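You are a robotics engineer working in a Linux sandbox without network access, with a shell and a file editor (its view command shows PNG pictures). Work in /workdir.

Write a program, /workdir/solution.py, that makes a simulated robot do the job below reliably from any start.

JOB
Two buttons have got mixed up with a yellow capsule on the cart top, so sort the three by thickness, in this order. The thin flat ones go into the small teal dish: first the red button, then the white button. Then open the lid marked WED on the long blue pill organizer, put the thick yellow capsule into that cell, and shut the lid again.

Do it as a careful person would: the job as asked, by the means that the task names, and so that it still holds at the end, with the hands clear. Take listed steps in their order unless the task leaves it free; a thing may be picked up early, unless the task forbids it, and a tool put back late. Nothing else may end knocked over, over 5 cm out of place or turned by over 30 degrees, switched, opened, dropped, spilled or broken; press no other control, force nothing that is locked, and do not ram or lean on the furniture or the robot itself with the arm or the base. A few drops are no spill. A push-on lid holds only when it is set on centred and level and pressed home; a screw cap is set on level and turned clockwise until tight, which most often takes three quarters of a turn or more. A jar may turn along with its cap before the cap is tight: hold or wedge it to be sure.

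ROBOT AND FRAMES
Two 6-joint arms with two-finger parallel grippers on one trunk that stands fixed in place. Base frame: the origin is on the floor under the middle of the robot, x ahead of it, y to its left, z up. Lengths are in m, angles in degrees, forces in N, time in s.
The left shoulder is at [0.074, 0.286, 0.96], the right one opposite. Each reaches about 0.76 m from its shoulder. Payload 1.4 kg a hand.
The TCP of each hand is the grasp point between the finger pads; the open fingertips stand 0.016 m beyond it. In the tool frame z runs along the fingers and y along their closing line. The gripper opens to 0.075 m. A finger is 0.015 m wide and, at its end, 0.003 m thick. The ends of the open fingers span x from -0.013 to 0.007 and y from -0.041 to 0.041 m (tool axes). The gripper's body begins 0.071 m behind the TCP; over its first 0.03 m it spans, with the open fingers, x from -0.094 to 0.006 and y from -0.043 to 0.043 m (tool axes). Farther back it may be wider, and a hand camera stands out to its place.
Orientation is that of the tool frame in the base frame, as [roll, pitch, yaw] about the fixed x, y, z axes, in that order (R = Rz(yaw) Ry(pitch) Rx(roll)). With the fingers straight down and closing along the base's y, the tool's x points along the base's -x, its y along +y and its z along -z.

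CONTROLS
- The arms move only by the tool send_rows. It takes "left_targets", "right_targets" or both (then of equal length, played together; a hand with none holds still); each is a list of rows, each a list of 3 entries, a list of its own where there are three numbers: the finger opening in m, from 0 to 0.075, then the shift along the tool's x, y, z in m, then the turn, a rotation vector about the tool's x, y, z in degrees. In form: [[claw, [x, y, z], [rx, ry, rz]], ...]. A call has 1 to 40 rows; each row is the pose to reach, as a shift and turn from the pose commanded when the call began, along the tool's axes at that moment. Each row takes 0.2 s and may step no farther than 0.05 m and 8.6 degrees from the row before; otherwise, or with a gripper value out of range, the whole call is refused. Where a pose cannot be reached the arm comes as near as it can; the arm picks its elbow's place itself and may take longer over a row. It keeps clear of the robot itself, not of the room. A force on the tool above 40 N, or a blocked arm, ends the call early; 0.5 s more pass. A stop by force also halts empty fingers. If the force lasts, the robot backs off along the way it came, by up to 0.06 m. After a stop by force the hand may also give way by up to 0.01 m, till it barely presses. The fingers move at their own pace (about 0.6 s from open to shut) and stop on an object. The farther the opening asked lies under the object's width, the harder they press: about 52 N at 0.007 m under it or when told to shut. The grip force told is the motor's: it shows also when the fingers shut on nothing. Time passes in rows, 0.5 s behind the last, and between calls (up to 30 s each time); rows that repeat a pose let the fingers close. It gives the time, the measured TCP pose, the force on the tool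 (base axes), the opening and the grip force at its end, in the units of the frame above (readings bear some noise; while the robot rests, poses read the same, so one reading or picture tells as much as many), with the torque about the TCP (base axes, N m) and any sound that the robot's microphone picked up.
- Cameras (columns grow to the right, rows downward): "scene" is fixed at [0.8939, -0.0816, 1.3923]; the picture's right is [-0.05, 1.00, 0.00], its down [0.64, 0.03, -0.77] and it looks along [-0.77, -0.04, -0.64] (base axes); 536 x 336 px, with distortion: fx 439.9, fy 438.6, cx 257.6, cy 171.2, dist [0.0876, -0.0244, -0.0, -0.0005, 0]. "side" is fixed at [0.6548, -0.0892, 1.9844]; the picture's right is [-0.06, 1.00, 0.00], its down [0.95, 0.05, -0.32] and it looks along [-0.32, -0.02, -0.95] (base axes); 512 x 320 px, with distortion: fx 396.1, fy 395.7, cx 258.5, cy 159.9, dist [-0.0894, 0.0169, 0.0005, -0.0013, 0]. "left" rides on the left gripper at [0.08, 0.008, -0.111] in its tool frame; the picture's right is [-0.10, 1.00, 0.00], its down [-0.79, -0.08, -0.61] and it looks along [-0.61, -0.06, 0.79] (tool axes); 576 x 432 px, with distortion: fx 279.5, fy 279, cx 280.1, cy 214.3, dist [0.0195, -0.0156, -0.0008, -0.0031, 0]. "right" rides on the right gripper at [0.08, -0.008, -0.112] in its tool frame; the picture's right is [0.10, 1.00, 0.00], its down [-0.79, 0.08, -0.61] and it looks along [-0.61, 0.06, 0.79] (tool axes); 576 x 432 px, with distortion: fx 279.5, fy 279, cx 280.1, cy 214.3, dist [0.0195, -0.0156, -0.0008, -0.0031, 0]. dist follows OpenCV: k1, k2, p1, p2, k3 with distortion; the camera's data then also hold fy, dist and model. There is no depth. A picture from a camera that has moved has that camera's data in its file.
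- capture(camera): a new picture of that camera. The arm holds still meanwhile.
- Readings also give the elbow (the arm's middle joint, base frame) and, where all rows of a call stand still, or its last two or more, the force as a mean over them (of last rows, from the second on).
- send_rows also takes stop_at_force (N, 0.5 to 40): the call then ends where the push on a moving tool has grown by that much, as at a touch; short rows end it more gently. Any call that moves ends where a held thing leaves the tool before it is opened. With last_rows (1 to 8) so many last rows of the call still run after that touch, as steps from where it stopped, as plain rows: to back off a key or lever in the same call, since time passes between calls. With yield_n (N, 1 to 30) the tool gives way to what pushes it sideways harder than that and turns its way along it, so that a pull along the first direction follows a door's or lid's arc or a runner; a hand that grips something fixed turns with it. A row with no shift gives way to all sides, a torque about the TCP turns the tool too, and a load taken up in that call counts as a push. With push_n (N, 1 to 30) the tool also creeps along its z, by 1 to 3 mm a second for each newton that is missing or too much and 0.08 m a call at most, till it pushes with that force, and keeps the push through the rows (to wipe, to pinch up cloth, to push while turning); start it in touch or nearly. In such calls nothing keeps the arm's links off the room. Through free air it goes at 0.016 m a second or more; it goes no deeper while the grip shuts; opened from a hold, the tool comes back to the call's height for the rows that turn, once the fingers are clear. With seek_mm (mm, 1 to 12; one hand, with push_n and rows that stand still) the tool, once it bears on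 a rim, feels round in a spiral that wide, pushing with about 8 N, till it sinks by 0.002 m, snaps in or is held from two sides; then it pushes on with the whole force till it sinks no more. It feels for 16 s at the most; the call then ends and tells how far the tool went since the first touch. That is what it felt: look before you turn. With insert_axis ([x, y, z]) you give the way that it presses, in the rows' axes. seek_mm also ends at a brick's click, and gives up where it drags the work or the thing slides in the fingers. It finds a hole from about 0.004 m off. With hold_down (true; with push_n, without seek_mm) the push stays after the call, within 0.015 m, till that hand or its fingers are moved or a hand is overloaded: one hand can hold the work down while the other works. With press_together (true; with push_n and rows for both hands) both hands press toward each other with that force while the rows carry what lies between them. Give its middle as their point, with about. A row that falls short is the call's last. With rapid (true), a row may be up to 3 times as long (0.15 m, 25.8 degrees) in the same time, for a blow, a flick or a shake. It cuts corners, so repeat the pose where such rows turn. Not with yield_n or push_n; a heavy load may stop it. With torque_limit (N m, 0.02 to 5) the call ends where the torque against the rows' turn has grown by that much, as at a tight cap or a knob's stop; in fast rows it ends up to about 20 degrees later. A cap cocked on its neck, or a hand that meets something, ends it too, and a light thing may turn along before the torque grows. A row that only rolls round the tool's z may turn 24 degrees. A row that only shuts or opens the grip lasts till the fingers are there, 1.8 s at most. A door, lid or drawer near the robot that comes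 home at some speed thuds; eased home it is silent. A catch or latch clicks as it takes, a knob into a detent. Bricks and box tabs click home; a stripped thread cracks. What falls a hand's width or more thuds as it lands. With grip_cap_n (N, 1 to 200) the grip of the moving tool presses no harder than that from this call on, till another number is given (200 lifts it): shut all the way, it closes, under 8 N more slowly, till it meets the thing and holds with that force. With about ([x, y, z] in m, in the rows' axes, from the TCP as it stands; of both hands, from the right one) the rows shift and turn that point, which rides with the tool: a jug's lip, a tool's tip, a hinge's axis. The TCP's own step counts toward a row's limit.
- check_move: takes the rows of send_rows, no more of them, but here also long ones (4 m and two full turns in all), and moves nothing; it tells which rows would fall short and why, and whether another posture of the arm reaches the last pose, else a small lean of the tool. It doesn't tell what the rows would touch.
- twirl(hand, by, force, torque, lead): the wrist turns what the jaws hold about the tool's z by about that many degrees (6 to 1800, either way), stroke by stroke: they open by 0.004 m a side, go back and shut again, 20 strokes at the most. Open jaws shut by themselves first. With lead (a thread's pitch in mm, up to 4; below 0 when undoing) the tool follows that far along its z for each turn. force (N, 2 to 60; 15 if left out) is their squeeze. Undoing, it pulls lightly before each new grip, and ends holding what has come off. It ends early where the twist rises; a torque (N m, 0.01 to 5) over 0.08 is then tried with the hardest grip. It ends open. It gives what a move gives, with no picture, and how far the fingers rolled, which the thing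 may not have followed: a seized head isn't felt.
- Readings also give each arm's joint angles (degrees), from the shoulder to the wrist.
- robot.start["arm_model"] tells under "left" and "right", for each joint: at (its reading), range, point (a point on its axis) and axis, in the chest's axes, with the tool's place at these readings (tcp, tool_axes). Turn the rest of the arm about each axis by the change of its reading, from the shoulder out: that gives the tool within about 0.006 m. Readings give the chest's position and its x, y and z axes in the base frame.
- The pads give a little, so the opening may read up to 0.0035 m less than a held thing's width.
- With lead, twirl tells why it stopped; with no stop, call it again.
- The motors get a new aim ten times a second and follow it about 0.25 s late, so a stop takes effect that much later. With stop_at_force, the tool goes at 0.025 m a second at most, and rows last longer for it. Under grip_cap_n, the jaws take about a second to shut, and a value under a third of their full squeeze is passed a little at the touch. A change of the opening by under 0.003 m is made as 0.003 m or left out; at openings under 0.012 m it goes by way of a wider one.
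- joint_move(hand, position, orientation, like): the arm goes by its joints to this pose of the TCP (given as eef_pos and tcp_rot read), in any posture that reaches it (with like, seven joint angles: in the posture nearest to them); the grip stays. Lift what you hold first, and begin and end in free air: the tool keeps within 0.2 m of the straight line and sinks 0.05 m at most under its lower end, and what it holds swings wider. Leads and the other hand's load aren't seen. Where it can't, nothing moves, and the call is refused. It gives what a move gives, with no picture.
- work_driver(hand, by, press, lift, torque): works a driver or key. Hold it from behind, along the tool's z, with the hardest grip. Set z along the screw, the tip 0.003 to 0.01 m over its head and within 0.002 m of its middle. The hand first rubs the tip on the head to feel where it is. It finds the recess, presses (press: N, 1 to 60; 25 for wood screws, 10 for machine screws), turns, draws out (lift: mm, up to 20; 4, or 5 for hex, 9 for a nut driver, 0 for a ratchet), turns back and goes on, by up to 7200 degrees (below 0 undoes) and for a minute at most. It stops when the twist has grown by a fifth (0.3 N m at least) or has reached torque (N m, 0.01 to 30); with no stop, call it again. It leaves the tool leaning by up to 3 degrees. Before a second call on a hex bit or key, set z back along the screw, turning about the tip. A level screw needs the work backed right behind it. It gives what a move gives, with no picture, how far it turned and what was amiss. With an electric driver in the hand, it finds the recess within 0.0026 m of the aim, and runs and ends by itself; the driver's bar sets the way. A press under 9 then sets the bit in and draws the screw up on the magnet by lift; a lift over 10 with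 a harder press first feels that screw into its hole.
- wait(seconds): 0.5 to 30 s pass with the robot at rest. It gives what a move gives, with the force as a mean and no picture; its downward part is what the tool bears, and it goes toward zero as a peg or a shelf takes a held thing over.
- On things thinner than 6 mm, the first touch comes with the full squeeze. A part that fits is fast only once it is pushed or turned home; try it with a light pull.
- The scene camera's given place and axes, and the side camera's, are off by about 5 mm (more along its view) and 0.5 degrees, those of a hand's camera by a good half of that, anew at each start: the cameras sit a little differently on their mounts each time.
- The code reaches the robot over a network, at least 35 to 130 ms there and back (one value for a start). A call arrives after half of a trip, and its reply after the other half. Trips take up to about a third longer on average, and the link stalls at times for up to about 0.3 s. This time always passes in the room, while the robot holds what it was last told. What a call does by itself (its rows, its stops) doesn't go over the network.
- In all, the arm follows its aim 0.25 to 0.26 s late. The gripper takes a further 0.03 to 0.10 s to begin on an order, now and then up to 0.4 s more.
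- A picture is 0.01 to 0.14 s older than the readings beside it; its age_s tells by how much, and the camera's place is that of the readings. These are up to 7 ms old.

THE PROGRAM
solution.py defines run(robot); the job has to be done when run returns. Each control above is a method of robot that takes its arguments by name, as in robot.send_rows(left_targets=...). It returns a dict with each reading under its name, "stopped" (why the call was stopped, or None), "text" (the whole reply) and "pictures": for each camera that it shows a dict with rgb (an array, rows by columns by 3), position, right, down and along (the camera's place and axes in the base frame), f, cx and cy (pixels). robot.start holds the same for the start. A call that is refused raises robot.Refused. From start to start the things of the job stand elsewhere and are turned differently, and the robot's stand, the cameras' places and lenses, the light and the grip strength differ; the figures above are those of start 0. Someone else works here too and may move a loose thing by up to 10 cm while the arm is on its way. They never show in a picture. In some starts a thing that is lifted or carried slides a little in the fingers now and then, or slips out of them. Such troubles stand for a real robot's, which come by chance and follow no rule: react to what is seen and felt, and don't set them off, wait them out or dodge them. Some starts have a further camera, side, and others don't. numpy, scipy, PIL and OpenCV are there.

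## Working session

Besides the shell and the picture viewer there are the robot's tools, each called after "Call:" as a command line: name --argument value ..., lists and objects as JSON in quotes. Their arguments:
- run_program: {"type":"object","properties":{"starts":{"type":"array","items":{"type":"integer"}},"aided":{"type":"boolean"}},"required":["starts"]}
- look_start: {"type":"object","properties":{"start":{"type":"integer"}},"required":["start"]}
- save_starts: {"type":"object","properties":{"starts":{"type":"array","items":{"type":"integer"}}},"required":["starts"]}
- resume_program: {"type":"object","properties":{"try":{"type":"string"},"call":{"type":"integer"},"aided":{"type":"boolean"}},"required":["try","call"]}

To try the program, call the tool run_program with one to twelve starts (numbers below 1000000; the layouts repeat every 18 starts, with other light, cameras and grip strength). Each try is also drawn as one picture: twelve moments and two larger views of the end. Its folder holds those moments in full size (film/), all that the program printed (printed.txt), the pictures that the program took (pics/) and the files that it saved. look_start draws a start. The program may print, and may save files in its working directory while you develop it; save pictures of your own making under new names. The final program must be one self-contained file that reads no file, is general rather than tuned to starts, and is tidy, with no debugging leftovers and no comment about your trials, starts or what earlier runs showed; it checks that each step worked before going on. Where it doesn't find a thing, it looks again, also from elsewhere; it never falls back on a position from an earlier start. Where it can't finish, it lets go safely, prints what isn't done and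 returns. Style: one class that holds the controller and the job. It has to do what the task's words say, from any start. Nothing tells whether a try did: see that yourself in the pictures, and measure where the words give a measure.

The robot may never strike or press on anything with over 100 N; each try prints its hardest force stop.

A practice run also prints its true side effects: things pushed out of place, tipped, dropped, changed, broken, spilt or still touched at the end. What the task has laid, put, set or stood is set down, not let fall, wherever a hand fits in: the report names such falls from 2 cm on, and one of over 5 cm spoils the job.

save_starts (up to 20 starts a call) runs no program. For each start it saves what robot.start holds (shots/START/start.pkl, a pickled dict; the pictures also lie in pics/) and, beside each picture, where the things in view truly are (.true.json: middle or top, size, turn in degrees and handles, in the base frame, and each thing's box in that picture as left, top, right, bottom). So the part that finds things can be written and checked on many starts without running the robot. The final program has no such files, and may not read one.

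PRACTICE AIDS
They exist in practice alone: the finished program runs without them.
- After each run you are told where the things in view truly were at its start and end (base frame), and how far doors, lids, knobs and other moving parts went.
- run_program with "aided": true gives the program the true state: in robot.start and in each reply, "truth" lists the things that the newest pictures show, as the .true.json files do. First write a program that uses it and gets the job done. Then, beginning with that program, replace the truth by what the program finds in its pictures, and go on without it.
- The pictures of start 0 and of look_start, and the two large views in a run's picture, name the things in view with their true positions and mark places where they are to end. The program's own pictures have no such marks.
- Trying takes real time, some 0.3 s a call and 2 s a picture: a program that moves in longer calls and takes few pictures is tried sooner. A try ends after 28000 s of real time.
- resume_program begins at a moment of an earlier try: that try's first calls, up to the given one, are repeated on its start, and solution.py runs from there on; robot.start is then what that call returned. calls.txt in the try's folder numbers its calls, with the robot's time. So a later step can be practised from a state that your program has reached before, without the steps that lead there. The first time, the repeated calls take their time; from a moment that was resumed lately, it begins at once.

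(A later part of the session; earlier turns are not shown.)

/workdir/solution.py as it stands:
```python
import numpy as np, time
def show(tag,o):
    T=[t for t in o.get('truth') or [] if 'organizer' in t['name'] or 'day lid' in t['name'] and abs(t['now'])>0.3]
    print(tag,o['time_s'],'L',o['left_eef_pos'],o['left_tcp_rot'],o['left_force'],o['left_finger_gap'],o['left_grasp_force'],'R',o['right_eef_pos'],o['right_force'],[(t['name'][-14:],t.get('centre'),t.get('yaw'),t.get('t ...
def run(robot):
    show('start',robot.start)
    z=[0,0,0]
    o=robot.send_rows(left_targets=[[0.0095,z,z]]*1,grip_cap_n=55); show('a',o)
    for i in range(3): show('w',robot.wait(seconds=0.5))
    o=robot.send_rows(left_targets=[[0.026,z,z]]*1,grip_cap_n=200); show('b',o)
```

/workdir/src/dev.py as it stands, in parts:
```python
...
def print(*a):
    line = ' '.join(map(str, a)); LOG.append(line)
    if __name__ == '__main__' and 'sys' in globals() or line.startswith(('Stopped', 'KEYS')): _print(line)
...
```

Call:
resume_program --try "029_start7" --call 84 --aided true

```text
start 7: the program crashed; ended at 215 s after 0 calls; force stops 0; side effects: pill box is still touched; pill box wednesday is still touched; pill box thursday is still touched; pill box friday is still touched; picture: runs/030_start7/film.png
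truly, at the start (base frame, m): coat button middle [0.376, 0.009, 0.802], turned 1.0 degrees; pill dish middle [0.506, -0.164, 0.81], turned 165.0 degrees; coat button middle [0.393, -0.073, 0.802], turned -55.0 degrees; morning pill organizer wednesday lid middle [0.493, 0.07, 0.826], turned to -0.0 degrees (shut 0.0, open 110.0); fish oil capsule middle [0.386, 0.18, 0.805], turned 166.0 degrees; morning pill organizer wednesday cell top [0.498, 0.07, 0.804], turned -90.0 degrees; microwave power dial middle [0.383, 0.37, 1.04], turned to 180.0 degrees (shut 0.0, open 180.0); microwave timer middle [0.383, 0.37, 0.93], turned to 0.0 degrees (shut 0.0, open 200.0); morning pill organizer monday lid middle [0.493, 0.141, 0.826], turned to -0.0 degrees (shut 0.0, open 110.0); morning pill organizer sunday lid middle [0.493, 0.177, 0.826], turned to -0.0 degrees (shut 0.0, open 110.0); morning pill organizer tuesday lid middle [0.493, 0.106, 0.826], turned to -0.0 degrees (shut 0.0, open 110.0); morning pill organizer thursday lid middle [0.493, 0.034, 0.826], turned to -0.0 degrees (shut 0.0, open 110.0); morning pill organizer middle [0.498, 0.07, 0.812], turned -90.0 degrees; morning pill organizer friday lid middle [0.493, -0.002, 0.826], turned to -0.0 degrees (shut 0.0, open 110.0); morning pill organizer saturday lid middle [0.493, -0.037, 0.826], turned to -0.0 degrees (shut 0.0, open 110.0); cart leaf bracket middle [0.339, 0.384, 0.733], turned to 0.0 degrees (shut 0.0, open 90.0)
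truly, at the end (base frame, m): coat button middle [0.491, -0.165, 0.807], turned 1.0 degrees; pill dish middle [0.506, -0.164, 0.81], turned 165.0 degrees; coat button middle [0.526, -0.161, 0.807], turned -41.0 degrees; morning pill organizer wednesday lid middle [0.496, 0.07, 0.826], turned to 0.1 degrees (shut 0.0, open 110.0); fish oil capsule middle [0.386, 0.18, 0.805], turned 166.0 degrees; morning pill organizer wednesday cell top [0.501, 0.07, 0.804], turned -91.0 degrees; morning pill organizer friday lid middle [0.495, -0.001, 0.826], turned to -0.0 degrees (shut 0.0, open 110.0); morning pill organizer saturday lid middle [0.494, -0.037, 0.826], turned to -0.0 degrees (shut 0.0, open 110.0); morning pill organizer thursday lid middle [0.495, 0.034, 0.826], turned to -0.0 degrees (shut 0.0, open 110.0); morning pill organizer middle [0.501, 0.07, 0.812], turned -91.0 degrees; morning pill organizer tuesday lid middle [0.496, 0.106, 0.826], turned to -0.0 degrees (shut 0.0, open 110.0); morning pill organizer monday lid middle [0.497, 0.142, 0.826], turned to -0.0 degrees (shut 0.0, open 110.0); morning pill organizer sunday lid middle [0.498, 0.177, 0.826], turned to -0.0 degrees (shut 0.0, open 110.0); water bottle middle [0.778, -0.14, 0.906], turned 90.0 degrees; microwave cord middle [0.75, 0.214, 0.812]; microwave timer middle [0.383, 0.37, 0.93], turned to 0.0 degrees (shut 0.0, open 200.0)
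truly, parts that move: morning pill organizer wednesday lid turns from 0 (shut) to 110 (open) degrees: -0 at the start, -0 to 0.1 on the way, 0.1 at the end; microwave power dial turns from 0 (shut) to 180 (open) degrees: 180 at the start, 180 to 180 on the way, 180 at the end; microwave timer turns from 0 (shut) to 200 (open) degrees: 0 at the start, 0 to 0 on the way, 0 at the end; morning pill organizer monday lid turns from 0 (shut) to 110 (open) degrees: -0 at the start, -0 to -0 on the way, -0 at the end; morning pill organizer sunday lid turns from 0 (shut) to 110 (open) degrees: -0 at the start, -0 to -0 on the way, -0 at the end; morning pill organizer tuesday lid turns from 0 (shut) to 110 (open) degrees: -0 at the start, -0 to -0 on the way, -0 at the end; morning pill organizer thursday lid turns from 0 (shut) to 110 (open) degrees: -0 at the start, -0 to -0 on the way, -0 at the end; morning pill organizer friday lid turns from 0 (shut) to 110 (open) degrees: -0 at the start, -0 to -0 on the way, -0 at the end
Traceback (most recent call last):
  File "solution.py", line 6, in run
    show('start',robot.start)
    ~~~~^^^^^^^^^^^^^^^^^^^^^
  File "solution.py", line 4, in show
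    print(tag,o['time_s'],'L',o['left_eef_pos'],o['left_tcp_rot'],o['left_force'],o['left_finger_gap'],o['left_grasp_force'],'R',o['right_eef_pos'],o['right_force'],[(t['name'][-14:],t.get('centre'),t.get('yaw'),t.get('tilt')) if 'organizer' in t['name'][-10:] else (t['name'][-14:],t['now']) for t in T],o.get('heard'),'|',o['stopped'])
                                                                                                                                                                                                                                                                                           ~^^^^^^^
KeyError: 'now'
```

```bash
cd /workdir && cat > exp/show.py <<'E'
import numpy as np, time
def show(tag,o):
    tr=o.get('truth') or []
    T=[(t['centre'],t['yaw'],t['tilt']) for t in tr if t['name'].endswith('organizer')]+[(t['name'].split()[-2][:3],t['now']) for t in tr if t['name'].endswith('day lid') and abs(t['now'])>0.3]
    print(tag,o['time_s'],'L',o['left_eef_pos'],o['left_tcp_rot'],o['left_force'],o['left_finger_gap'],o['left_grasp_force'],'R',o['right_eef_pos'],o['right_force'],T,o.get('heard') or '','|',o.get('stopped') or '')
z=[0,0,0]
E
cat exp/show.py > solution.py; cat >> solution.py <<'E'
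def run(robot):
    show('start',robot.start)
    o=robot.send_rows(left_targets=[[0.0095,z,z]]*1,grip_cap_n=55); show('a',o)
    for i in range(3): show('w',robot.wait(seconds=0.5))
    o=robot.send_rows(left_targets=[[0.026,z,z]]*1,grip_cap_n=200); show('b',o)
E
```

```text
(no output)
```

Call:
resume_program --try "029_start7" --call 84 --aided true

```text
start 7: the program ran to its end; ended at 221 s after 5 calls; force stops 0; side effects: none; picture: runs/031_start7/film.png
truly, at the start (base frame, m): coat button middle [0.376, 0.009, 0.802], turned 1.0 degrees; pill dish middle [0.506, -0.164, 0.81], turned 165.0 degrees; coat button middle [0.393, -0.073, 0.802], turned -55.0 degrees; morning pill organizer wednesday lid middle [0.493, 0.07, 0.826], turned to -0.0 degrees (shut 0.0, open 110.0); fish oil capsule middle [0.386, 0.18, 0.805], turned 166.0 degrees; morning pill organizer wednesday cell top [0.498, 0.07, 0.804], turned -90.0 degrees; microwave power dial middle [0.383, 0.37, 1.04], turned to 180.0 degrees (shut 0.0, open 180.0); microwave timer middle [0.383, 0.37, 0.93], turned to 0.0 degrees (shut 0.0, open 200.0); morning pill organizer monday lid middle [0.493, 0.141, 0.826], turned to -0.0 degrees (shut 0.0, open 110.0); morning pill organizer sunday lid middle [0.493, 0.177, 0.826], turned to -0.0 degrees (shut 0.0, open 110.0); morning pill organizer tuesday lid middle [0.493, 0.106, 0.826], turned to -0.0 degrees (shut 0.0, open 110.0); morning pill organizer thursday lid middle [0.493, 0.034, 0.826], turned to -0.0 degrees (shut 0.0, open 110.0); morning pill organizer middle [0.498, 0.07, 0.812], turned -90.0 degrees; morning pill organizer friday lid middle [0.493, -0.002, 0.826], turned to -0.0 degrees (shut 0.0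, open 110.0); morning pill organizer saturday lid middle [0.493, -0.037, 0.826], turned to -0.0 degrees (shut 0.0, open 110.0); cart leaf bracket middle [0.339, 0.384, 0.733], turned to 0.0 degrees (shut 0.0, open 90.0)
truly, at the end (base frame, m): coat button middle [0.491, -0.165, 0.807], turned 1.0 degrees; pill dish middle [0.506, -0.164, 0.81], turned 165.0 degrees; coat button middle [0.526, -0.161, 0.807], turned -41.0 degrees; morning pill organizer wednesday lid middle [0.502, 0.069, 0.829], turned to 6.2 degrees (shut 0.0, open 110.0); fish oil capsule middle [0.386, 0.18, 0.805], turned 166.0 degrees; morning pill organizer wednesday cell top [0.507, 0.069, 0.804], turned -94.0 degrees; morning pill organizer friday lid middle [0.497, -0.002, 0.826], turned to -0.0 degrees (shut 0.0, open 110.0); morning pill organizer saturday lid middle [0.495, -0.038, 0.826], turned to -0.0 degrees (shut 0.0, open 110.0); morning pill organizer thursday lid middle [0.5, 0.033, 0.826], turned to -0.0 degrees (shut 0.0, open 110.0); morning pill organizer middle [0.507, 0.069, 0.812], turned -94.0 degrees; morning pill organizer tuesday lid middle [0.504, 0.104, 0.826], turned to -0.0 degrees (shut 0.0, open 110.0); morning pill organizer monday lid middle [0.507, 0.14, 0.826], turned to -0.0 degrees (shut 0.0, open 110.0); morning pill organizer sunday lid middle [0.509, 0.176, 0.826], turned to -0.0 degrees (shut 0.0, open 110.0); water bottle middle [0.778, -0.14, 0.906], turned 90.0 degrees; microwave cord middle [0.75, 0.214, 0.812]; lid middle [0.778, -0.14, 1.01], turned 90.0 degrees
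truly, parts that move: morning pill organizer wednesday lid turns from 0 (shut) to 110 (open) degrees: -0 at the start, -0 to 6.6 on the way, 6.2 at the end; microwave power dial turns from 0 (shut) to 180 (open) degrees: 180 at the start, 180 to 180 on the way, 180 at the end; microwave timer turns from 0 (shut) to 200 (open) degrees: 0 at the start, 0 to 0 on the way, 0 at the end; morning pill organizer monday lid turns from 0 (shut) to 110 (open) degrees: -0 at the start, -0 to -0 on the way, -0 at the end; morning pill organizer sunday lid turns from 0 (shut) to 110 (open) degrees: -0 at the start, -0 to -0 on the way, -0 at the end; morning pill organizer tuesday lid turns from 0 (shut) to 110 (open) degrees: -0 at the start, -0 to -0 on the way, -0 at the end; morning pill organizer thursday lid turns from 0 (shut) to 110 (open) degrees: -0 at the start, -0 to 0.1 on the way, -0 at the end; morning pill organizer friday lid turns from 0 (shut) to 110 (open) degrees: -0 at the start, -0 to -0 on the way, -0 at the end
start 214.8 L [0.4577, 0.0437, 0.8284] [-115.8, 13.9, -104.0] [-1.8, 1.9, 9.2] 0.0141 9.9 R [0.488, -0.0217, 0.8333] [-2.0, -2.0, 19.0] [([0.501, 0.07, 0.812], -91.0, 0)]  | 
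a 216.5 L [0.4691, 0.0425, 0.8519] [-110.6, 8.9, -100.0] [-1.6, 0.4, 0.1] 0.0046 25.8 R [0.4981, -0.0188, 0.8465] [0.5, -0.8, 2.0] [([0.51, 0.069, 0.822], -94.0, 17), ('wed', 3.3)]  | stopped in row 1 (left hand): the held thing left the tool; the commanded pose is now the measured one
w 217.6 L [0.4623, 0.044, 0.8368] [-114.2, 11.7, -102.3] [-1.0, 1.1, 0.5] 0.0097 2.8 R [0.4961, -0.0194, 0.846] [-0.4, -1.7, 2.8] [([0.507, 0.069, 0.813], -94.0, 2), ('wed', 6.6)]  | 
w 218.6 L [0.4622, 0.044, 0.8368] [-114.2, 11.7, -102.3] [0.4, -0.5, 1.2] 0.0097 3.1 R [0.496, -0.0194, 0.8458] [-1.6, -0.3, 1.6] [([0.507, 0.069, 0.813], -94.0, 2), ('wed', 6.6)]  | 
w 219.7 L [0.4622, 0.044, 0.8367] [-114.2, 11.7, -102.3] [-0.6, -0.6, 0.9] 0.0097 2.5 R [0.4959, -0.0194, 0.8457] [-0.6, -1.2, 1.8] [([0.507, 0.069, 0.813], -94.0, 2), ('wed', 6.6)]  | 
b 220.7 L [0.4619, 0.0437, 0.8363] [-114.2, 12.0, -102.6] [0.4, 0.3, 1.0] 0.0255 0.1 R [0.4958, -0.0194, 0.8456] [-1.9, -1.4, 1.1] [([0.507, 0.069, 0.812], -94.0, 0), ('wed', 6.2)]  |
```

```bash
cd /workdir && cat exp/show.py > solution.py; cat >> solution.py <<'E'
def run(robot):
    show('start',robot.start)
    o=robot.send_rows(right_targets=[[0,z,z]]*3,push_n=12,hold_down=True); show('hold',o); print(o['text'][-300:])
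    o=robot.send_rows(left_targets=[[0.0095,z,z]]*1,grip_cap_n=55); show('a',o)
    show('w',robot.wait(seconds=0.5))
    o=robot.send_rows(left_targets=[[0.026,z,z]]*1,grip_cap_n=200); show('b',o)
    o=robot.send_rows(left_targets=[[0.026,[0,0,-0.01*k],z] for k in (1,2,3,3,3)]); show('back',o)
    p,r=o['left_eef_pos'],o['left_tcp_rot']
    o=robot.joint_move(hand='left',position=p,orientation=r,like=o['left_joint angles']); show('jm',o); print([l for l in o['text'].split('\n') if not l.startswith(('left_','right_'))])
    o=robot.joint_move(hand='left',position=[p[0],p[1],p[2]+0.03],orientation=r,like=o['left_joint angles']); show('jm+30',o)
    o=robot.send_rows(left_targets=[[0.026,z,z]]*2); show('still',o)
E
```

```text
(no output)
```

Call:
resume_program --try "029_start7" --call 84 --aided true

```text
start 7: the program ran to its end; ended at 224 s after 8 calls; force stops 0; side effects: pill box friday is still touched; picture: runs/032_start7/film.png
truly, at the start (base frame, m): coat button middle [0.376, 0.009, 0.802], turned 1.0 degrees; pill dish middle [0.506, -0.164, 0.81], turned 165.0 degrees; coat button middle [0.393, -0.073, 0.802], turned -55.0 degrees; morning pill organizer wednesday lid middle [0.493, 0.07, 0.826], turned to -0.0 degrees (shut 0.0, open 110.0); fish oil capsule middle [0.386, 0.18, 0.805], turned 166.0 degrees; morning pill organizer wednesday cell top [0.498, 0.07, 0.804], turned -90.0 degrees; microwave power dial middle [0.383, 0.37, 1.04], turned to 180.0 degrees (shut 0.0, open 180.0); microwave timer middle [0.383, 0.37, 0.93], turned to 0.0 degrees (shut 0.0, open 200.0); morning pill organizer monday lid middle [0.493, 0.141, 0.826], turned to -0.0 degrees (shut 0.0, open 110.0); morning pill organizer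 sunday lid middle [0.493, 0.177, 0.826], turned to -0.0 degrees (shut 0.0, open 110.0); morning pill organizer tuesday lid middle [0.493, 0.106, 0.826], turned to -0.0 degrees (shut 0.0, open 110.0); morning pill organizer thursday lid middle [0.493, 0.034, 0.826], turned to -0.0 degrees (shut 0.0, open 110.0); morning pill organizer middle [0.498, 0.07, 0.812], turned -90.0 degrees; morning pill organizer friday lid middle [0.493, -0.002, 0.826], turned to -0.0 degrees (shut 0.0, open 110.0); morning pill organizer saturday lid middle [0.493, -0.037, 0.826], turned to -0.0 degrees (shut 0.0, open 110.0); cart leaf bracket middle [0.339, 0.384, 0.733], turned to 0.0 degrees (shut 0.0, open 90.0)
truly, at the end (base frame, m): coat button middle [0.491, -0.165, 0.807], turned 1.0 degrees; pill dish middle [0.506, -0.164, 0.81], turned 165.0 degrees; coat button middle [0.526, -0.161, 0.807], turned -41.0 degrees; morning pill organizer wednesday lid middle [0.502, 0.069, 0.828], turned to 4.5 degrees (shut 0.0, open 110.0); fish oil capsule middle [0.386, 0.18, 0.805], turned 166.0 degrees; morning pill organizer wednesday cell top [0.507, 0.068, 0.804], turned -93.0 degrees; morning pill organizer friday lid middle [0.497, -0.003, 0.826], turned to -0.0 degrees (shut 0.0, open 110.0); morning pill organizer saturday lid middle [0.495, -0.038, 0.826], turned to -0.0 degrees (shut 0.0, open 110.0); morning pill organizer thursday lid middle [0.499, 0.033, 0.826], turned to -0.0 degrees (shut 0.0, open 110.0); morning pill organizer middle [0.507, 0.068, 0.812], turned -93.0 degrees; morning pill organizer tuesday lid middle [0.504, 0.104, 0.826], turned to -0.0 degrees (shut 0.0, open 110.0); morning pill organizer monday lid middle [0.506, 0.14, 0.826], turned to -0.0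 degrees (shut 0.0, open 110.0); morning pill organizer sunday lid middle [0.508, 0.175, 0.826], turned to -0.0 degrees (shut 0.0, open 110.0); water bottle middle [0.778, -0.14, 0.906], turned 90.0 degrees; microwave cord middle [0.75, 0.214, 0.812]; lid middle [0.778, -0.14, 1.01], turned 90.0 degrees
truly, parts that move: morning pill organizer wednesday lid turns from 0 (shut) to 110 (open) degrees: -0 at the start, -0 to 5 on the way, 4.5 at the end; microwave power dial turns from 0 (shut) to 180 (open) degrees: 180 at the start, 180 to 180 on the way, 180 at the end; microwave timer turns from 0 (shut) to 200 (open) degrees: 0 at the start, 0 to 0 on the way, 0 at the end; morning pill organizer monday lid turns from 0 (shut) to 110 (open) degrees: -0 at the start, -0 to -0 on the way, -0 at the end; morning pill organizer sunday lid turns from 0 (shut) to 110 (open) degrees: -0 at the start, -0 to -0 on the way, -0 at the end; morning pill organizer tuesday lid turns from 0 (shut) to 110 (open) degrees: -0 at the start, -0 to -0 on the way, -0 at the end; morning pill organizer thursday lid turns from 0 (shut) to 110 (open) degrees: -0 at the start, -0 to 0.1 on the way, -0 at the end; morning pill organizer friday lid turns from 0 (shut) to 110 (open) degrees: -0 at the start, -0 to -0 on the way, -0 at the end
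start 214.8 L [0.4577, 0.0437, 0.8284] [-115.8, 13.9, -104.0] [-1.8, 1.9, 9.2] 0.0141 9.9 R [0.488, -0.0217, 0.8333] [-2.0, -2.0, 19.0] [([0.501, 0.07, 0.812], -91.0, 0)]  | 
hold 216.0 L [0.4577, 0.0437, 0.8284] [-115.8, 13.9, -104.0] [-2.5, 0.6, 9.0] 0.0141 10.7 R [0.4883, -0.0222, 0.8333] [-0.5, -0.7, 17.6] [([0.501, 0.07, 0.812], -91.0, 0)]  | 
0
right_grasp_force: 30.0
right_joint angles: [28.6, 48.7, 0.0, 69.9, 41.8, 67.3, -38.6]
right_elbow: [0.252, -0.195, 1.1339]
right joints allow a turn about the tool's z of: [160.0, -80.0]
chest position: [-0.0005, -0.0, 0.9599]
chest axes: [[1.0, 0.0, 0.0005], [0.0, 1.0, 0.0], [-0.0005, 0.0, 1.0]]
a 217.8 L [0.464, 0.043, 0.8412] [-113.1, 9.9, -101.2] [-0.1, 0.0, -0.4] 0.0075 39.3 R [0.4908, -0.0225, 0.8364] [0.5, -0.8, 15.7] [([0.508, 0.069, 0.82], -94.0, 4), ('wed', 5.0)]  | stopped in row 1 (left hand): the held thing left the tool; the commanded pose is now the measured one
w 218.8 L [0.4614, 0.0442, 0.8353] [-114.5, 11.8, -102.2] [-1.7, -0.4, 0.3] 0.0095 2.2 R [0.4896, -0.0232, 0.8335] [-1.8, 0.0, 15.1] [([0.506, 0.068, 0.812], -93.0, 0), ('wed', 4.9)]  | 
b 219.8 L [0.4611, 0.0439, 0.835] [-114.5, 12.1, -102.5] [-1.6, 0.1, 0.5] 0.0264 0.1 R [0.4896, -0.0232, 0.8335] [-0.5, -1.2, 14.4] [([0.506, 0.068, 0.812], -93.0, 0), ('wed', 4.9)]  | 
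back 221.3 L [0.4326, 0.0467, 0.8387] [-115.8, 13.0, -103.8] [1.9, -2.1, -3.5] 0.0264 0.0 R [0.4896, -0.0232, 0.8335] [-0.8, -0.7, 15.6] [([0.507, 0.068, 0.812], -93.0, 0), ('wed', 4.8)]  | 
jm 222.1 L [0.4327, 0.047, 0.8384] [-115.9, 13.0, -103.8] [0.4, -0.6, -0.1] 0.0264 0.2 R [0.4896, -0.0232, 0.8335] [-1.2, -0.8, 15.3] [([0.507, 0.068, 0.812], -93.0, 0), ('wed', 4.7)]  | 
['time_s: 222.1', 'chest position: [-0.0002, -0.0, 0.9599]', 'chest axes: [[1.0, 0.0, 0.0003], [0.0, 1.0, 0.0], [-0.0003, 0.0, 1.0]]']
jm+30 222.9 L [0.432, 0.0484, 0.8644] [-116.2, 13.2, -103.8] [0.7, 0.3, -3.0] 0.0264 0.1 R [0.4897, -0.0231, 0.8335] [-0.6, -1.6, 15.4] [([0.507, 0.068, 0.812], -93.0, 0), ('wed', 4.7)]  | 
still 223.8 L [0.4316, 0.0482, 0.8641] [-116.3, 13.2, -103.9] [0.1, 0.3, -1.7] 0.0264 0.0 R [0.4897, -0.0231, 0.8335] [-1.2, -0.3, 15.8] [([0.507, 0.068, 0.812], -93.0, 0), ('wed', 4.5)]  |
```

```bash
cd /workdir && grep -n -B6 -A6 "#142" runs/029_start11/log.txt | cut -c1-420; echo; sed -n '/== sort_button red/,/== open_lid/p' runs/029_start12/log.txt | grep -E "==|AT|grip|look" | cut -c1-170
```

```text
204-   plan left {'gap': 0.014, 'room': 0.037, 'merit': 12.0, 'left_over': 7.803} lean 10 head 0
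205-#140 t=349.4 left tip to [467.5  77.9 110. ] miss [ 2.8 -4.5 -5.3] 1.7deg F [-5.5, 2.8, -1.7] 
206-#141 look left err [-7.9  4.1  9.5  1.  -5.4 -2.4] A org[-0.   8.6]
207-   FILLED True 171 [([0.455, 0.076, 0.809], -174.0)]
208-== shut_lid #141
209-   plan left {'gap': 0.014, 'room': 0.074, 'merit': 12.0, 'left_over': 10.092} lean 10 head 0
210:   #142 | ['left hand out of reach, approached as far as the arm can: row 1 (row 1: joint 4 at its end (1 is at the shoulder); short by 0.005 m and 1.0 degrees)']  
211:#142 t=351.6 left tip to [430.   79.6 120. ] miss [ 39.8  -7.7 -19.3] 1.2deg F [8.3, -4.8, 0.0] NOT OK
212-#143 look left err [-7.5  4.   9.8  0.9 -5.7 -2.4] A org[-0.5  8.7]
213-   LID 112 org [([0.45, 0.071, 0.812], -93.0, 0)] lid [110.0] 
214-   plan left {'gap': 0.0, 'room': 0.112, 'merit': 10.2, 'left_over': 18.797} lean 24 head -2
215-== lower_lid #143
216-#144 left grip (0.0, 20.0) -> 0.0 14.2 tip [ 21.4  -7.1 100.7] org [([0.45, 0.071, 0.812], -93.0, 0)] lid [110.0] 
217-#145 t=359.1 left tip to [524.3  77.5 113.1] miss [6.9 8.2 3.4] 3.5deg F [4.8, -2.6, 1.1] 

== sort_button red button #6
== pick_up red button #6
#8 look right err [ -9.4   2.8 -11.3   0.9  -0.4   0.3] A org[-5.6  0.4] dis[-0.3 -1.3] red[0.7 0.1] whi[-0.2 -0.9] cap[ 0.3 -0.1]
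#9 right grip (0.046,) -> 0.046 0.1 tip [-74.   -4.3 119.9] 
#11 look right err [ -9.5   1.1 -12.2   0.8  -0.3   0.4] A org[-5.5  0.4] red[0.7 0.1] whi[-0.4 -0.3] cap[0.2 0.8]
#14 look right err [ -9.1   0.7 -12.4   0.8  -0.2   0.5] A org[-5.5  0.6] red[0.4 0.3]
#19 right grip (0.0, 25.0) -> 0.0238 22.5 tip [-53.6  -6.    3.4] 
== put_in_dish red button #20
   #21 AT coat button [0.422, -0.077, 0.841] 47.0
   #22 AT coat button [0.54, -0.143, 0.839] 47.0
#23 look right err [-11.3  -0.   -7.    0.7  -0.9   1.2] A org[-3.1  1.3] dis[-2.5 -2.3]
   #24 AT coat button [0.548, -0.144, 0.816] 47.0
#27 right grip (0.034,) -> 0.0336 0.1 tip [  70.8 -213.9   10.2] 
#30 look right err [-9.8  1.1 -6.   1.  -0.2  0.5] A org[-5.2  1. ] dis[-2.1 -2. ] red[-1.3 -2.8]
== sort_button white button #30
== pick_up white button #30
#32 look right err [-9.3  2.7 -9.1  1.1 -0.4  0. ] A org[-6.1 -0.4] dis[-0.8 -0.2] red[ 0.  -1.2] whi[0.1 0.3] cap[0.6 1. ]
#33 right grip (0.046,) -> 0.0458 0.1 tip [ -94.2 -113.4  115.5] 
#35 look right err [-10.2   3.1 -10.    1.3  -0.7   0.4] A org[-5.6 -0.3] whi[-0.4  0.3] cap[0.3 0.2]
#37 look right err [-10.    2.7 -10.7   1.4  -0.9   0.5] A org[-5.5 -0.2] whi[-0.7  0.4]
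#43 right grip (0.0, 25.0) -> 0.0238 22.4 tip [ -70.9 -111.6    1.4] 
== put_in_dish white button #44
   #45 AT coat button [0.402, -0.083, 0.838] 170.0
   #46 AT coat button [0.514, -0.147, 0.844] 170.0
#47 look right err [-10.2   0.2  -8.7   2.5  -0.9   0.9] A org[-4.8  2.7] dis[-2.6 -2.9]
   #51 AT coat button [0.552, -0.139, 0.807] 45.0
#51 right grip (0.034,) -> 0.0338 0.1 tip [  38.6 -216.3    8.9] 
#54 look right err [-10.1  -3.2  -7.3   2.4  -1.2   0.5] A org[-4.8  1.4] dis[-2.6 -2.7] red[-1.4 -2.7] whi[-1.7 -1.8]
== open_lid #54
```

```bash
cd /workdir && sed -n '/== fill_cell/,$p' runs/029_start12/log.txt | sed 's/org \[(\[//' | cut -c1-175 | head -75
```

```text
== fill_cell #143
== pick_up capsule #143
   plan left {'gap': 0.04, 'room': 0.111, 'merit': 12.0, 'left_over': 24.563} lean 10 head 0
#144 t=390.3 left tip to [383.6 146.8 120. ] miss [-0.4 -1.5 -8.7] 0.9deg F [4.0, -1.5, 0.4] 
#145 look left err [-13.9   0.9 -10.8   0.9  -1.1  -3.8] A org[-10.2   0.3] dis[ 4.  -1.4] red[ 4.3 -2.1] whi[ 4.6 -2.9] cap[-1.5  0.3]
   plan left {'name': 'capsule', 'gap': 0.034, 'heading': -51.998, 'lean': 12.0, 'room': 0.014, 'merit': 9.556, 'left_over': 52.002} lean 12 head -52
   plan right {'name': 'capsule', 'gap': 0.034, 'heading': 92.002, 'lean': 28.0, 'room': 0.019, 'merit': 4.304, 'left_over': 8.848} lean 28 head 92
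   plan left {'gap': 0.01, 'room': 0.057, 'merit': 5.4, 'left_over': 48.106} lean 22 head -1
   plan right {'gap': 0.01, 'room': 0.049, 'merit': 1.8, 'left_over': 16.407} lean 34 head -1
#146 left grip (0.034,) -> 0.0344 0.1 tip [-96.1  70.6 110.3] 0.49, 0.074, 0.812], -92.0, 0)] lid [110.0] 
#147 t=398.3 left tip to [397.3 145.6  45. ] miss [-2.4 -4.4  1.4] 1.1deg F [-1.6, 0.8, 0.1] 
#148 look left err [-11.8   3.2  -9.2   1.6  -1.3  -2.9]  org[-12.9   0.3]
== pick_up capsule #148
   plan left {'gap': 0.034, 'room': 0.11, 'merit': 12.0, 'left_over': 26.768} lean 10 head 0
#149 t=403.9 left tip to [377.3 145.6 120. ] miss [ 1.1  3.7 -0. ] 1.3deg F [0.2, 0.2, -3.1] 
#150 look left err [-13.7   1.8 -10.8   0.8  -0.7  -3.9] A org[-10.5   0.6] dis[ 4.5 -1.6] red[ 4.6 -2.1] whi[ 4.6 -2.7] cap[-1.4 -0.2]
   plan left {'name': 'capsule', 'gap': 0.034, 'heading': -38.443, 'lean': 20.0, 'room': 0.018, 'merit': 6.575, 'left_over': 61.748} lean 20 head -38
   plan right {'name': 'capsule', 'gap': 0.034, 'heading': 93.557, 'lean': 28.0, 'room': 0.018, 'merit': 3.724, 'left_over': 7.451} lean 28 head 94
   plan left {'gap': 0.01, 'room': 0.057, 'merit': 5.4, 'left_over': 48.611} lean 22 head -1
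   plan right {'gap': 0.01, 'room': 0.049, 'merit': 1.8, 'left_over': 16.357} lean 34 head -1
#151 left grip (0.034,) -> 0.0344 0.0 tip [-104.5   70.8  118.6] 0.49, 0.074, 0.812], -92.0, 0)] lid [110.0] 
#152 t=411.5 left tip to [397.2 145.4  45. ] miss [0.2 3.  0.6] 0.3deg F [-0.9, -0.5, 2.1] 
#153 look left err [-13.    2.5  -6.2   1.4  -0.6  -3.6] A org[-10.5   0.4] cap[-1.9 -0.5]
#154 t=415.0 left tip to [396.6 144.9  20. ] miss [-0.1  1.7  1.6] 0.2deg F [-1.1, -0.5, 2.1] 
#155 look left err [-13.2   3.4  -5.1   1.8  -0.2  -3.2] A org[-10.3   0.3] cap[-2.  -1.1]
#156 t=417.5 left tip to [396.6 144.1  10. ] miss [0.3 0.  0.1] 0.2deg F [-0.4, 0.5, 1.6] 
#157 t=419.4 left tip to [396.6 144.1  -3. ] miss [ 1.1 -0.2 10.6] 0.1deg F [2.1, 0.2, 10.4] 
#158 t=421.4 left tip to [396.6 144.1  -8.9] miss [ 1.  -0.3 16.1] 0.1deg F [1.2, 1.1, 14.4] 
#159 left grip (np.float64(0.0145),) -> 0.0154 5.0 tip [-84.5  65.    7.1] 0.49, 0.074, 0.812], -92.0, 0)] lid [110.0] 
#160 left grip (np.float64(0.0085), 7.0) -> 0.0154 5.3 tip [-84.5  65.    7.1] 0.49, 0.074, 0.812], -92.0, 0)] lid [110.0] 
   #161 AT fish oil capsule [0.402, 0.142, 0.805] -57.0
#161 t=432.0 left tip to [397.4 142.1  40. ] miss [-2.9  0.2 -0.4] 0.2deg F [0.2, -0.1, -2.7] 
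#162 left grip (0.034,) -> 0.0344 0.1 tip [-86.9  65.5  40.6] 0.49, 0.074, 0.812], -92.0, 0)] lid [110.0] 
#163 t=435.7 left tip to [395.  142.6  80.6] miss [ 1.8 -0.4  0.5] 0.1deg F [-0.1, 0.5, -2.7] 
== pick_up capsule #163
   plan left {'gap': 0.034, 'room': 0.11, 'merit': 12.0, 'left_over': 28.895} lean 10 head 0
#164 t=440.0 left tip to [376.6 144.1 120. ] miss [ 0.6 -1.1 -2.5] 0.3deg F [-3.8, 1.3, -0.3] 
#165 look left err [-11.1   3.5  -9.7   0.9  -0.5  -3.7] A org[-9.4  0.7] dis[ 3.1 -1. ] red[ 3.1 -1.7] whi[ 3.6 -2.6] cap[-0.3 -0.6]
   plan left {'name': 'capsule', 'gap': 0.034, 'heading': -41.706, 'lean': 3.0, 'room': 0.012, 'merit': 8.952, 'left_over': 40.882} lean 3 head -42
   plan right {'name': 'capsule', 'gap': 0.034, 'heading': 90.294, 'lean': 28.0, 'room': 0.025, 'merit': 0.018, 'left_over': 15.548} lean 28 head 90
   plan left {'gap': 0.01, 'room': 0.057, 'merit': 5.4, 'left_over': 49.403} lean 22 head -2
   plan right {'gap': 0.01, 'room': 0.049, 'merit': 1.8, 'left_over': 15.523} lean 34 head -2
#166 left grip (0.034,) -> 0.0344 0.0 tip [-102.9   65.2  112.8] 0.49, 0.074, 0.812], -92.0, 0)] lid [110.0] 
#167 t=448.3 left tip to [392.3 142.1  45. ] miss [ 0.9 -0.1  0.9] 0.7deg F [0.0, -0.3, 1.2] 
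#168 look left err [-9.3  2.9 -7.4  0.7 -0.2 -3.6] A org[-10.    1.4] cap[-1.  -1.3]
#169 t=451.4 left tip to [391.  142.1  20. ] miss [ 1.  -0.2  0.2] 0.4deg F [-0.2, 0.6, 1.0] 
#170 look left err [-9.3  2.7 -7.5  1.  -0.1 -3.5] A org[-10.    1.5] cap[-1.1 -1.4]
#171 t=453.8 left tip to [391.  142.1  10. ] miss [-0.4  0.4  0.6] 0.1deg F [0.3, 0.3, 1.8] 
#172 t=455.8 left tip to [391.  142.1  -3. ] miss [-0.5  0.   6.6] 0.2deg F [-1.7, 1.3, 4.9] 
#173 t=457.6 left tip to [391.  142.1  -6.3] miss [-0.4  0.2  9.7] 0.2deg F [-1.4, -0.2, 7.6] 
#174 left grip (np.float64(0.0145),) -> 0.015 2.9 tip [-91.9  63.1   3.4] 0.49, 0.074, 0.812], -92.0, 0)] lid [110.0] 
#175 left grip (np.float64(0.0085), 7.0) -> 0.0084 7.6 tip [-91.6  63.4   3.5] 0.49, 0.074, 0.812], -92.0, 0)] lid [110.0] 
#176 t=463.5 left tip to [390.5 141.9  40. ] miss [-1.7  0.1  0.8] 0.8deg F [1.4, 0.0, -2.7] 
   plan left {'gap': 0.01, 'room': 0.057, 'merit': 5.4, 'left_over': 51.512} lean 22 head -2
== put_in_cell capsule #176
   plan left {'gap': 0.01, 'room': 0.057, 'merit': 5.4, 'left_over': 51.512} lean 22 head -2
   #177 AT fish oil capsule [0.423, 0.076, 0.841] -6.0
#177 t=467.8 left tip to [415.1  77.6  40. ] miss [ 0.7 -1.4  1.8] 0.7deg F [4.5, -2.2, -0.4] 
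#178 look left err [-10.4   2.9 -10.3   2.3  -0.5  -3.3] A org[-7.7  0.1] dis[0.7 0.7]
   #179 AT fish oil capsule [0.485, 0.071, 0.837] -7.0
#179 t=471.1 left tip to [480.3  74.2  40. ] miss [-2.1 -0.7 -5.6] 0.6deg F [-4.5, 2.6, -0.1] 
#180 t=472.7 left tip to [480.3  74.2  40. ] miss [-0.6  0.4 -0.8] 0.6deg F [-1.0, -0.5, -2.0] 
#181 look left err [-10.8   2.2 -10.5   2.3  -0.7  -3.5] A org[-7.3  0.9]
#182 t=474.7 left tip to [480.7  75.   33. ] miss [ 1.4 -1.   1.1] 0.3deg F [-0.8, 0.6, 1.4] 
#183 t=476.2 left tip to [480.7  75.   33. ] miss [-0.9  0.6 -1.8] 0.3deg F [4.5, -2.9, -0.6] 
#184 t=477.8 left tip to [480.7  75.   33. ] miss [1.6 0.3 3.2] 0.4deg F [3.5, -2.3, -1.1] 
#185 t=479.4 left tip to [480.7  75.   33. ] miss [-1.8 -1.2 -1.1] 0.1deg F [0.2, 0.8, 1.1] 
#186 t=481.8 left tip to [480.7  75.   13. ] miss [ 0.5 -1.   3.1] 0.2deg F [-0.1, 0.7, 0.9] 
   #187 AT fish oil capsule [0.494, 0.076, 0.809] -6.0
#187 left grip (0.014,) -> 0.0143 0.0 tip [-2.5 -0.1 12.4] 0.49, 0.074, 0.812], -92.0, 0)] lid [110.0] 
#188 t=485.6 left tip to [480.2  74.8  52.4] miss [-1.1  0.3 -2.8] 0.5deg F [-0.4, 0.1, -2.3] 
   plan left {'gap': 0.014, 'room': 0.038, 'merit': 9.0, 'left_over': 19.844} lean 20 head 0
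#189 t=490.1 left tip to [502.7  73.8 110. ] miss [ 1.2  0.  -0.7] 0.3deg F [-6.4, 3.4, -2.1] 
#190 look left err [-14.    4.   -7.9   1.8  -2.2  -4. ] A org[-6.9  2.4] red[ 3.3 -5.7] whi[ 1.8 -5.7]
   FILLED True 160 [([0.494, 0.076, 0.809], -6.0)]
```

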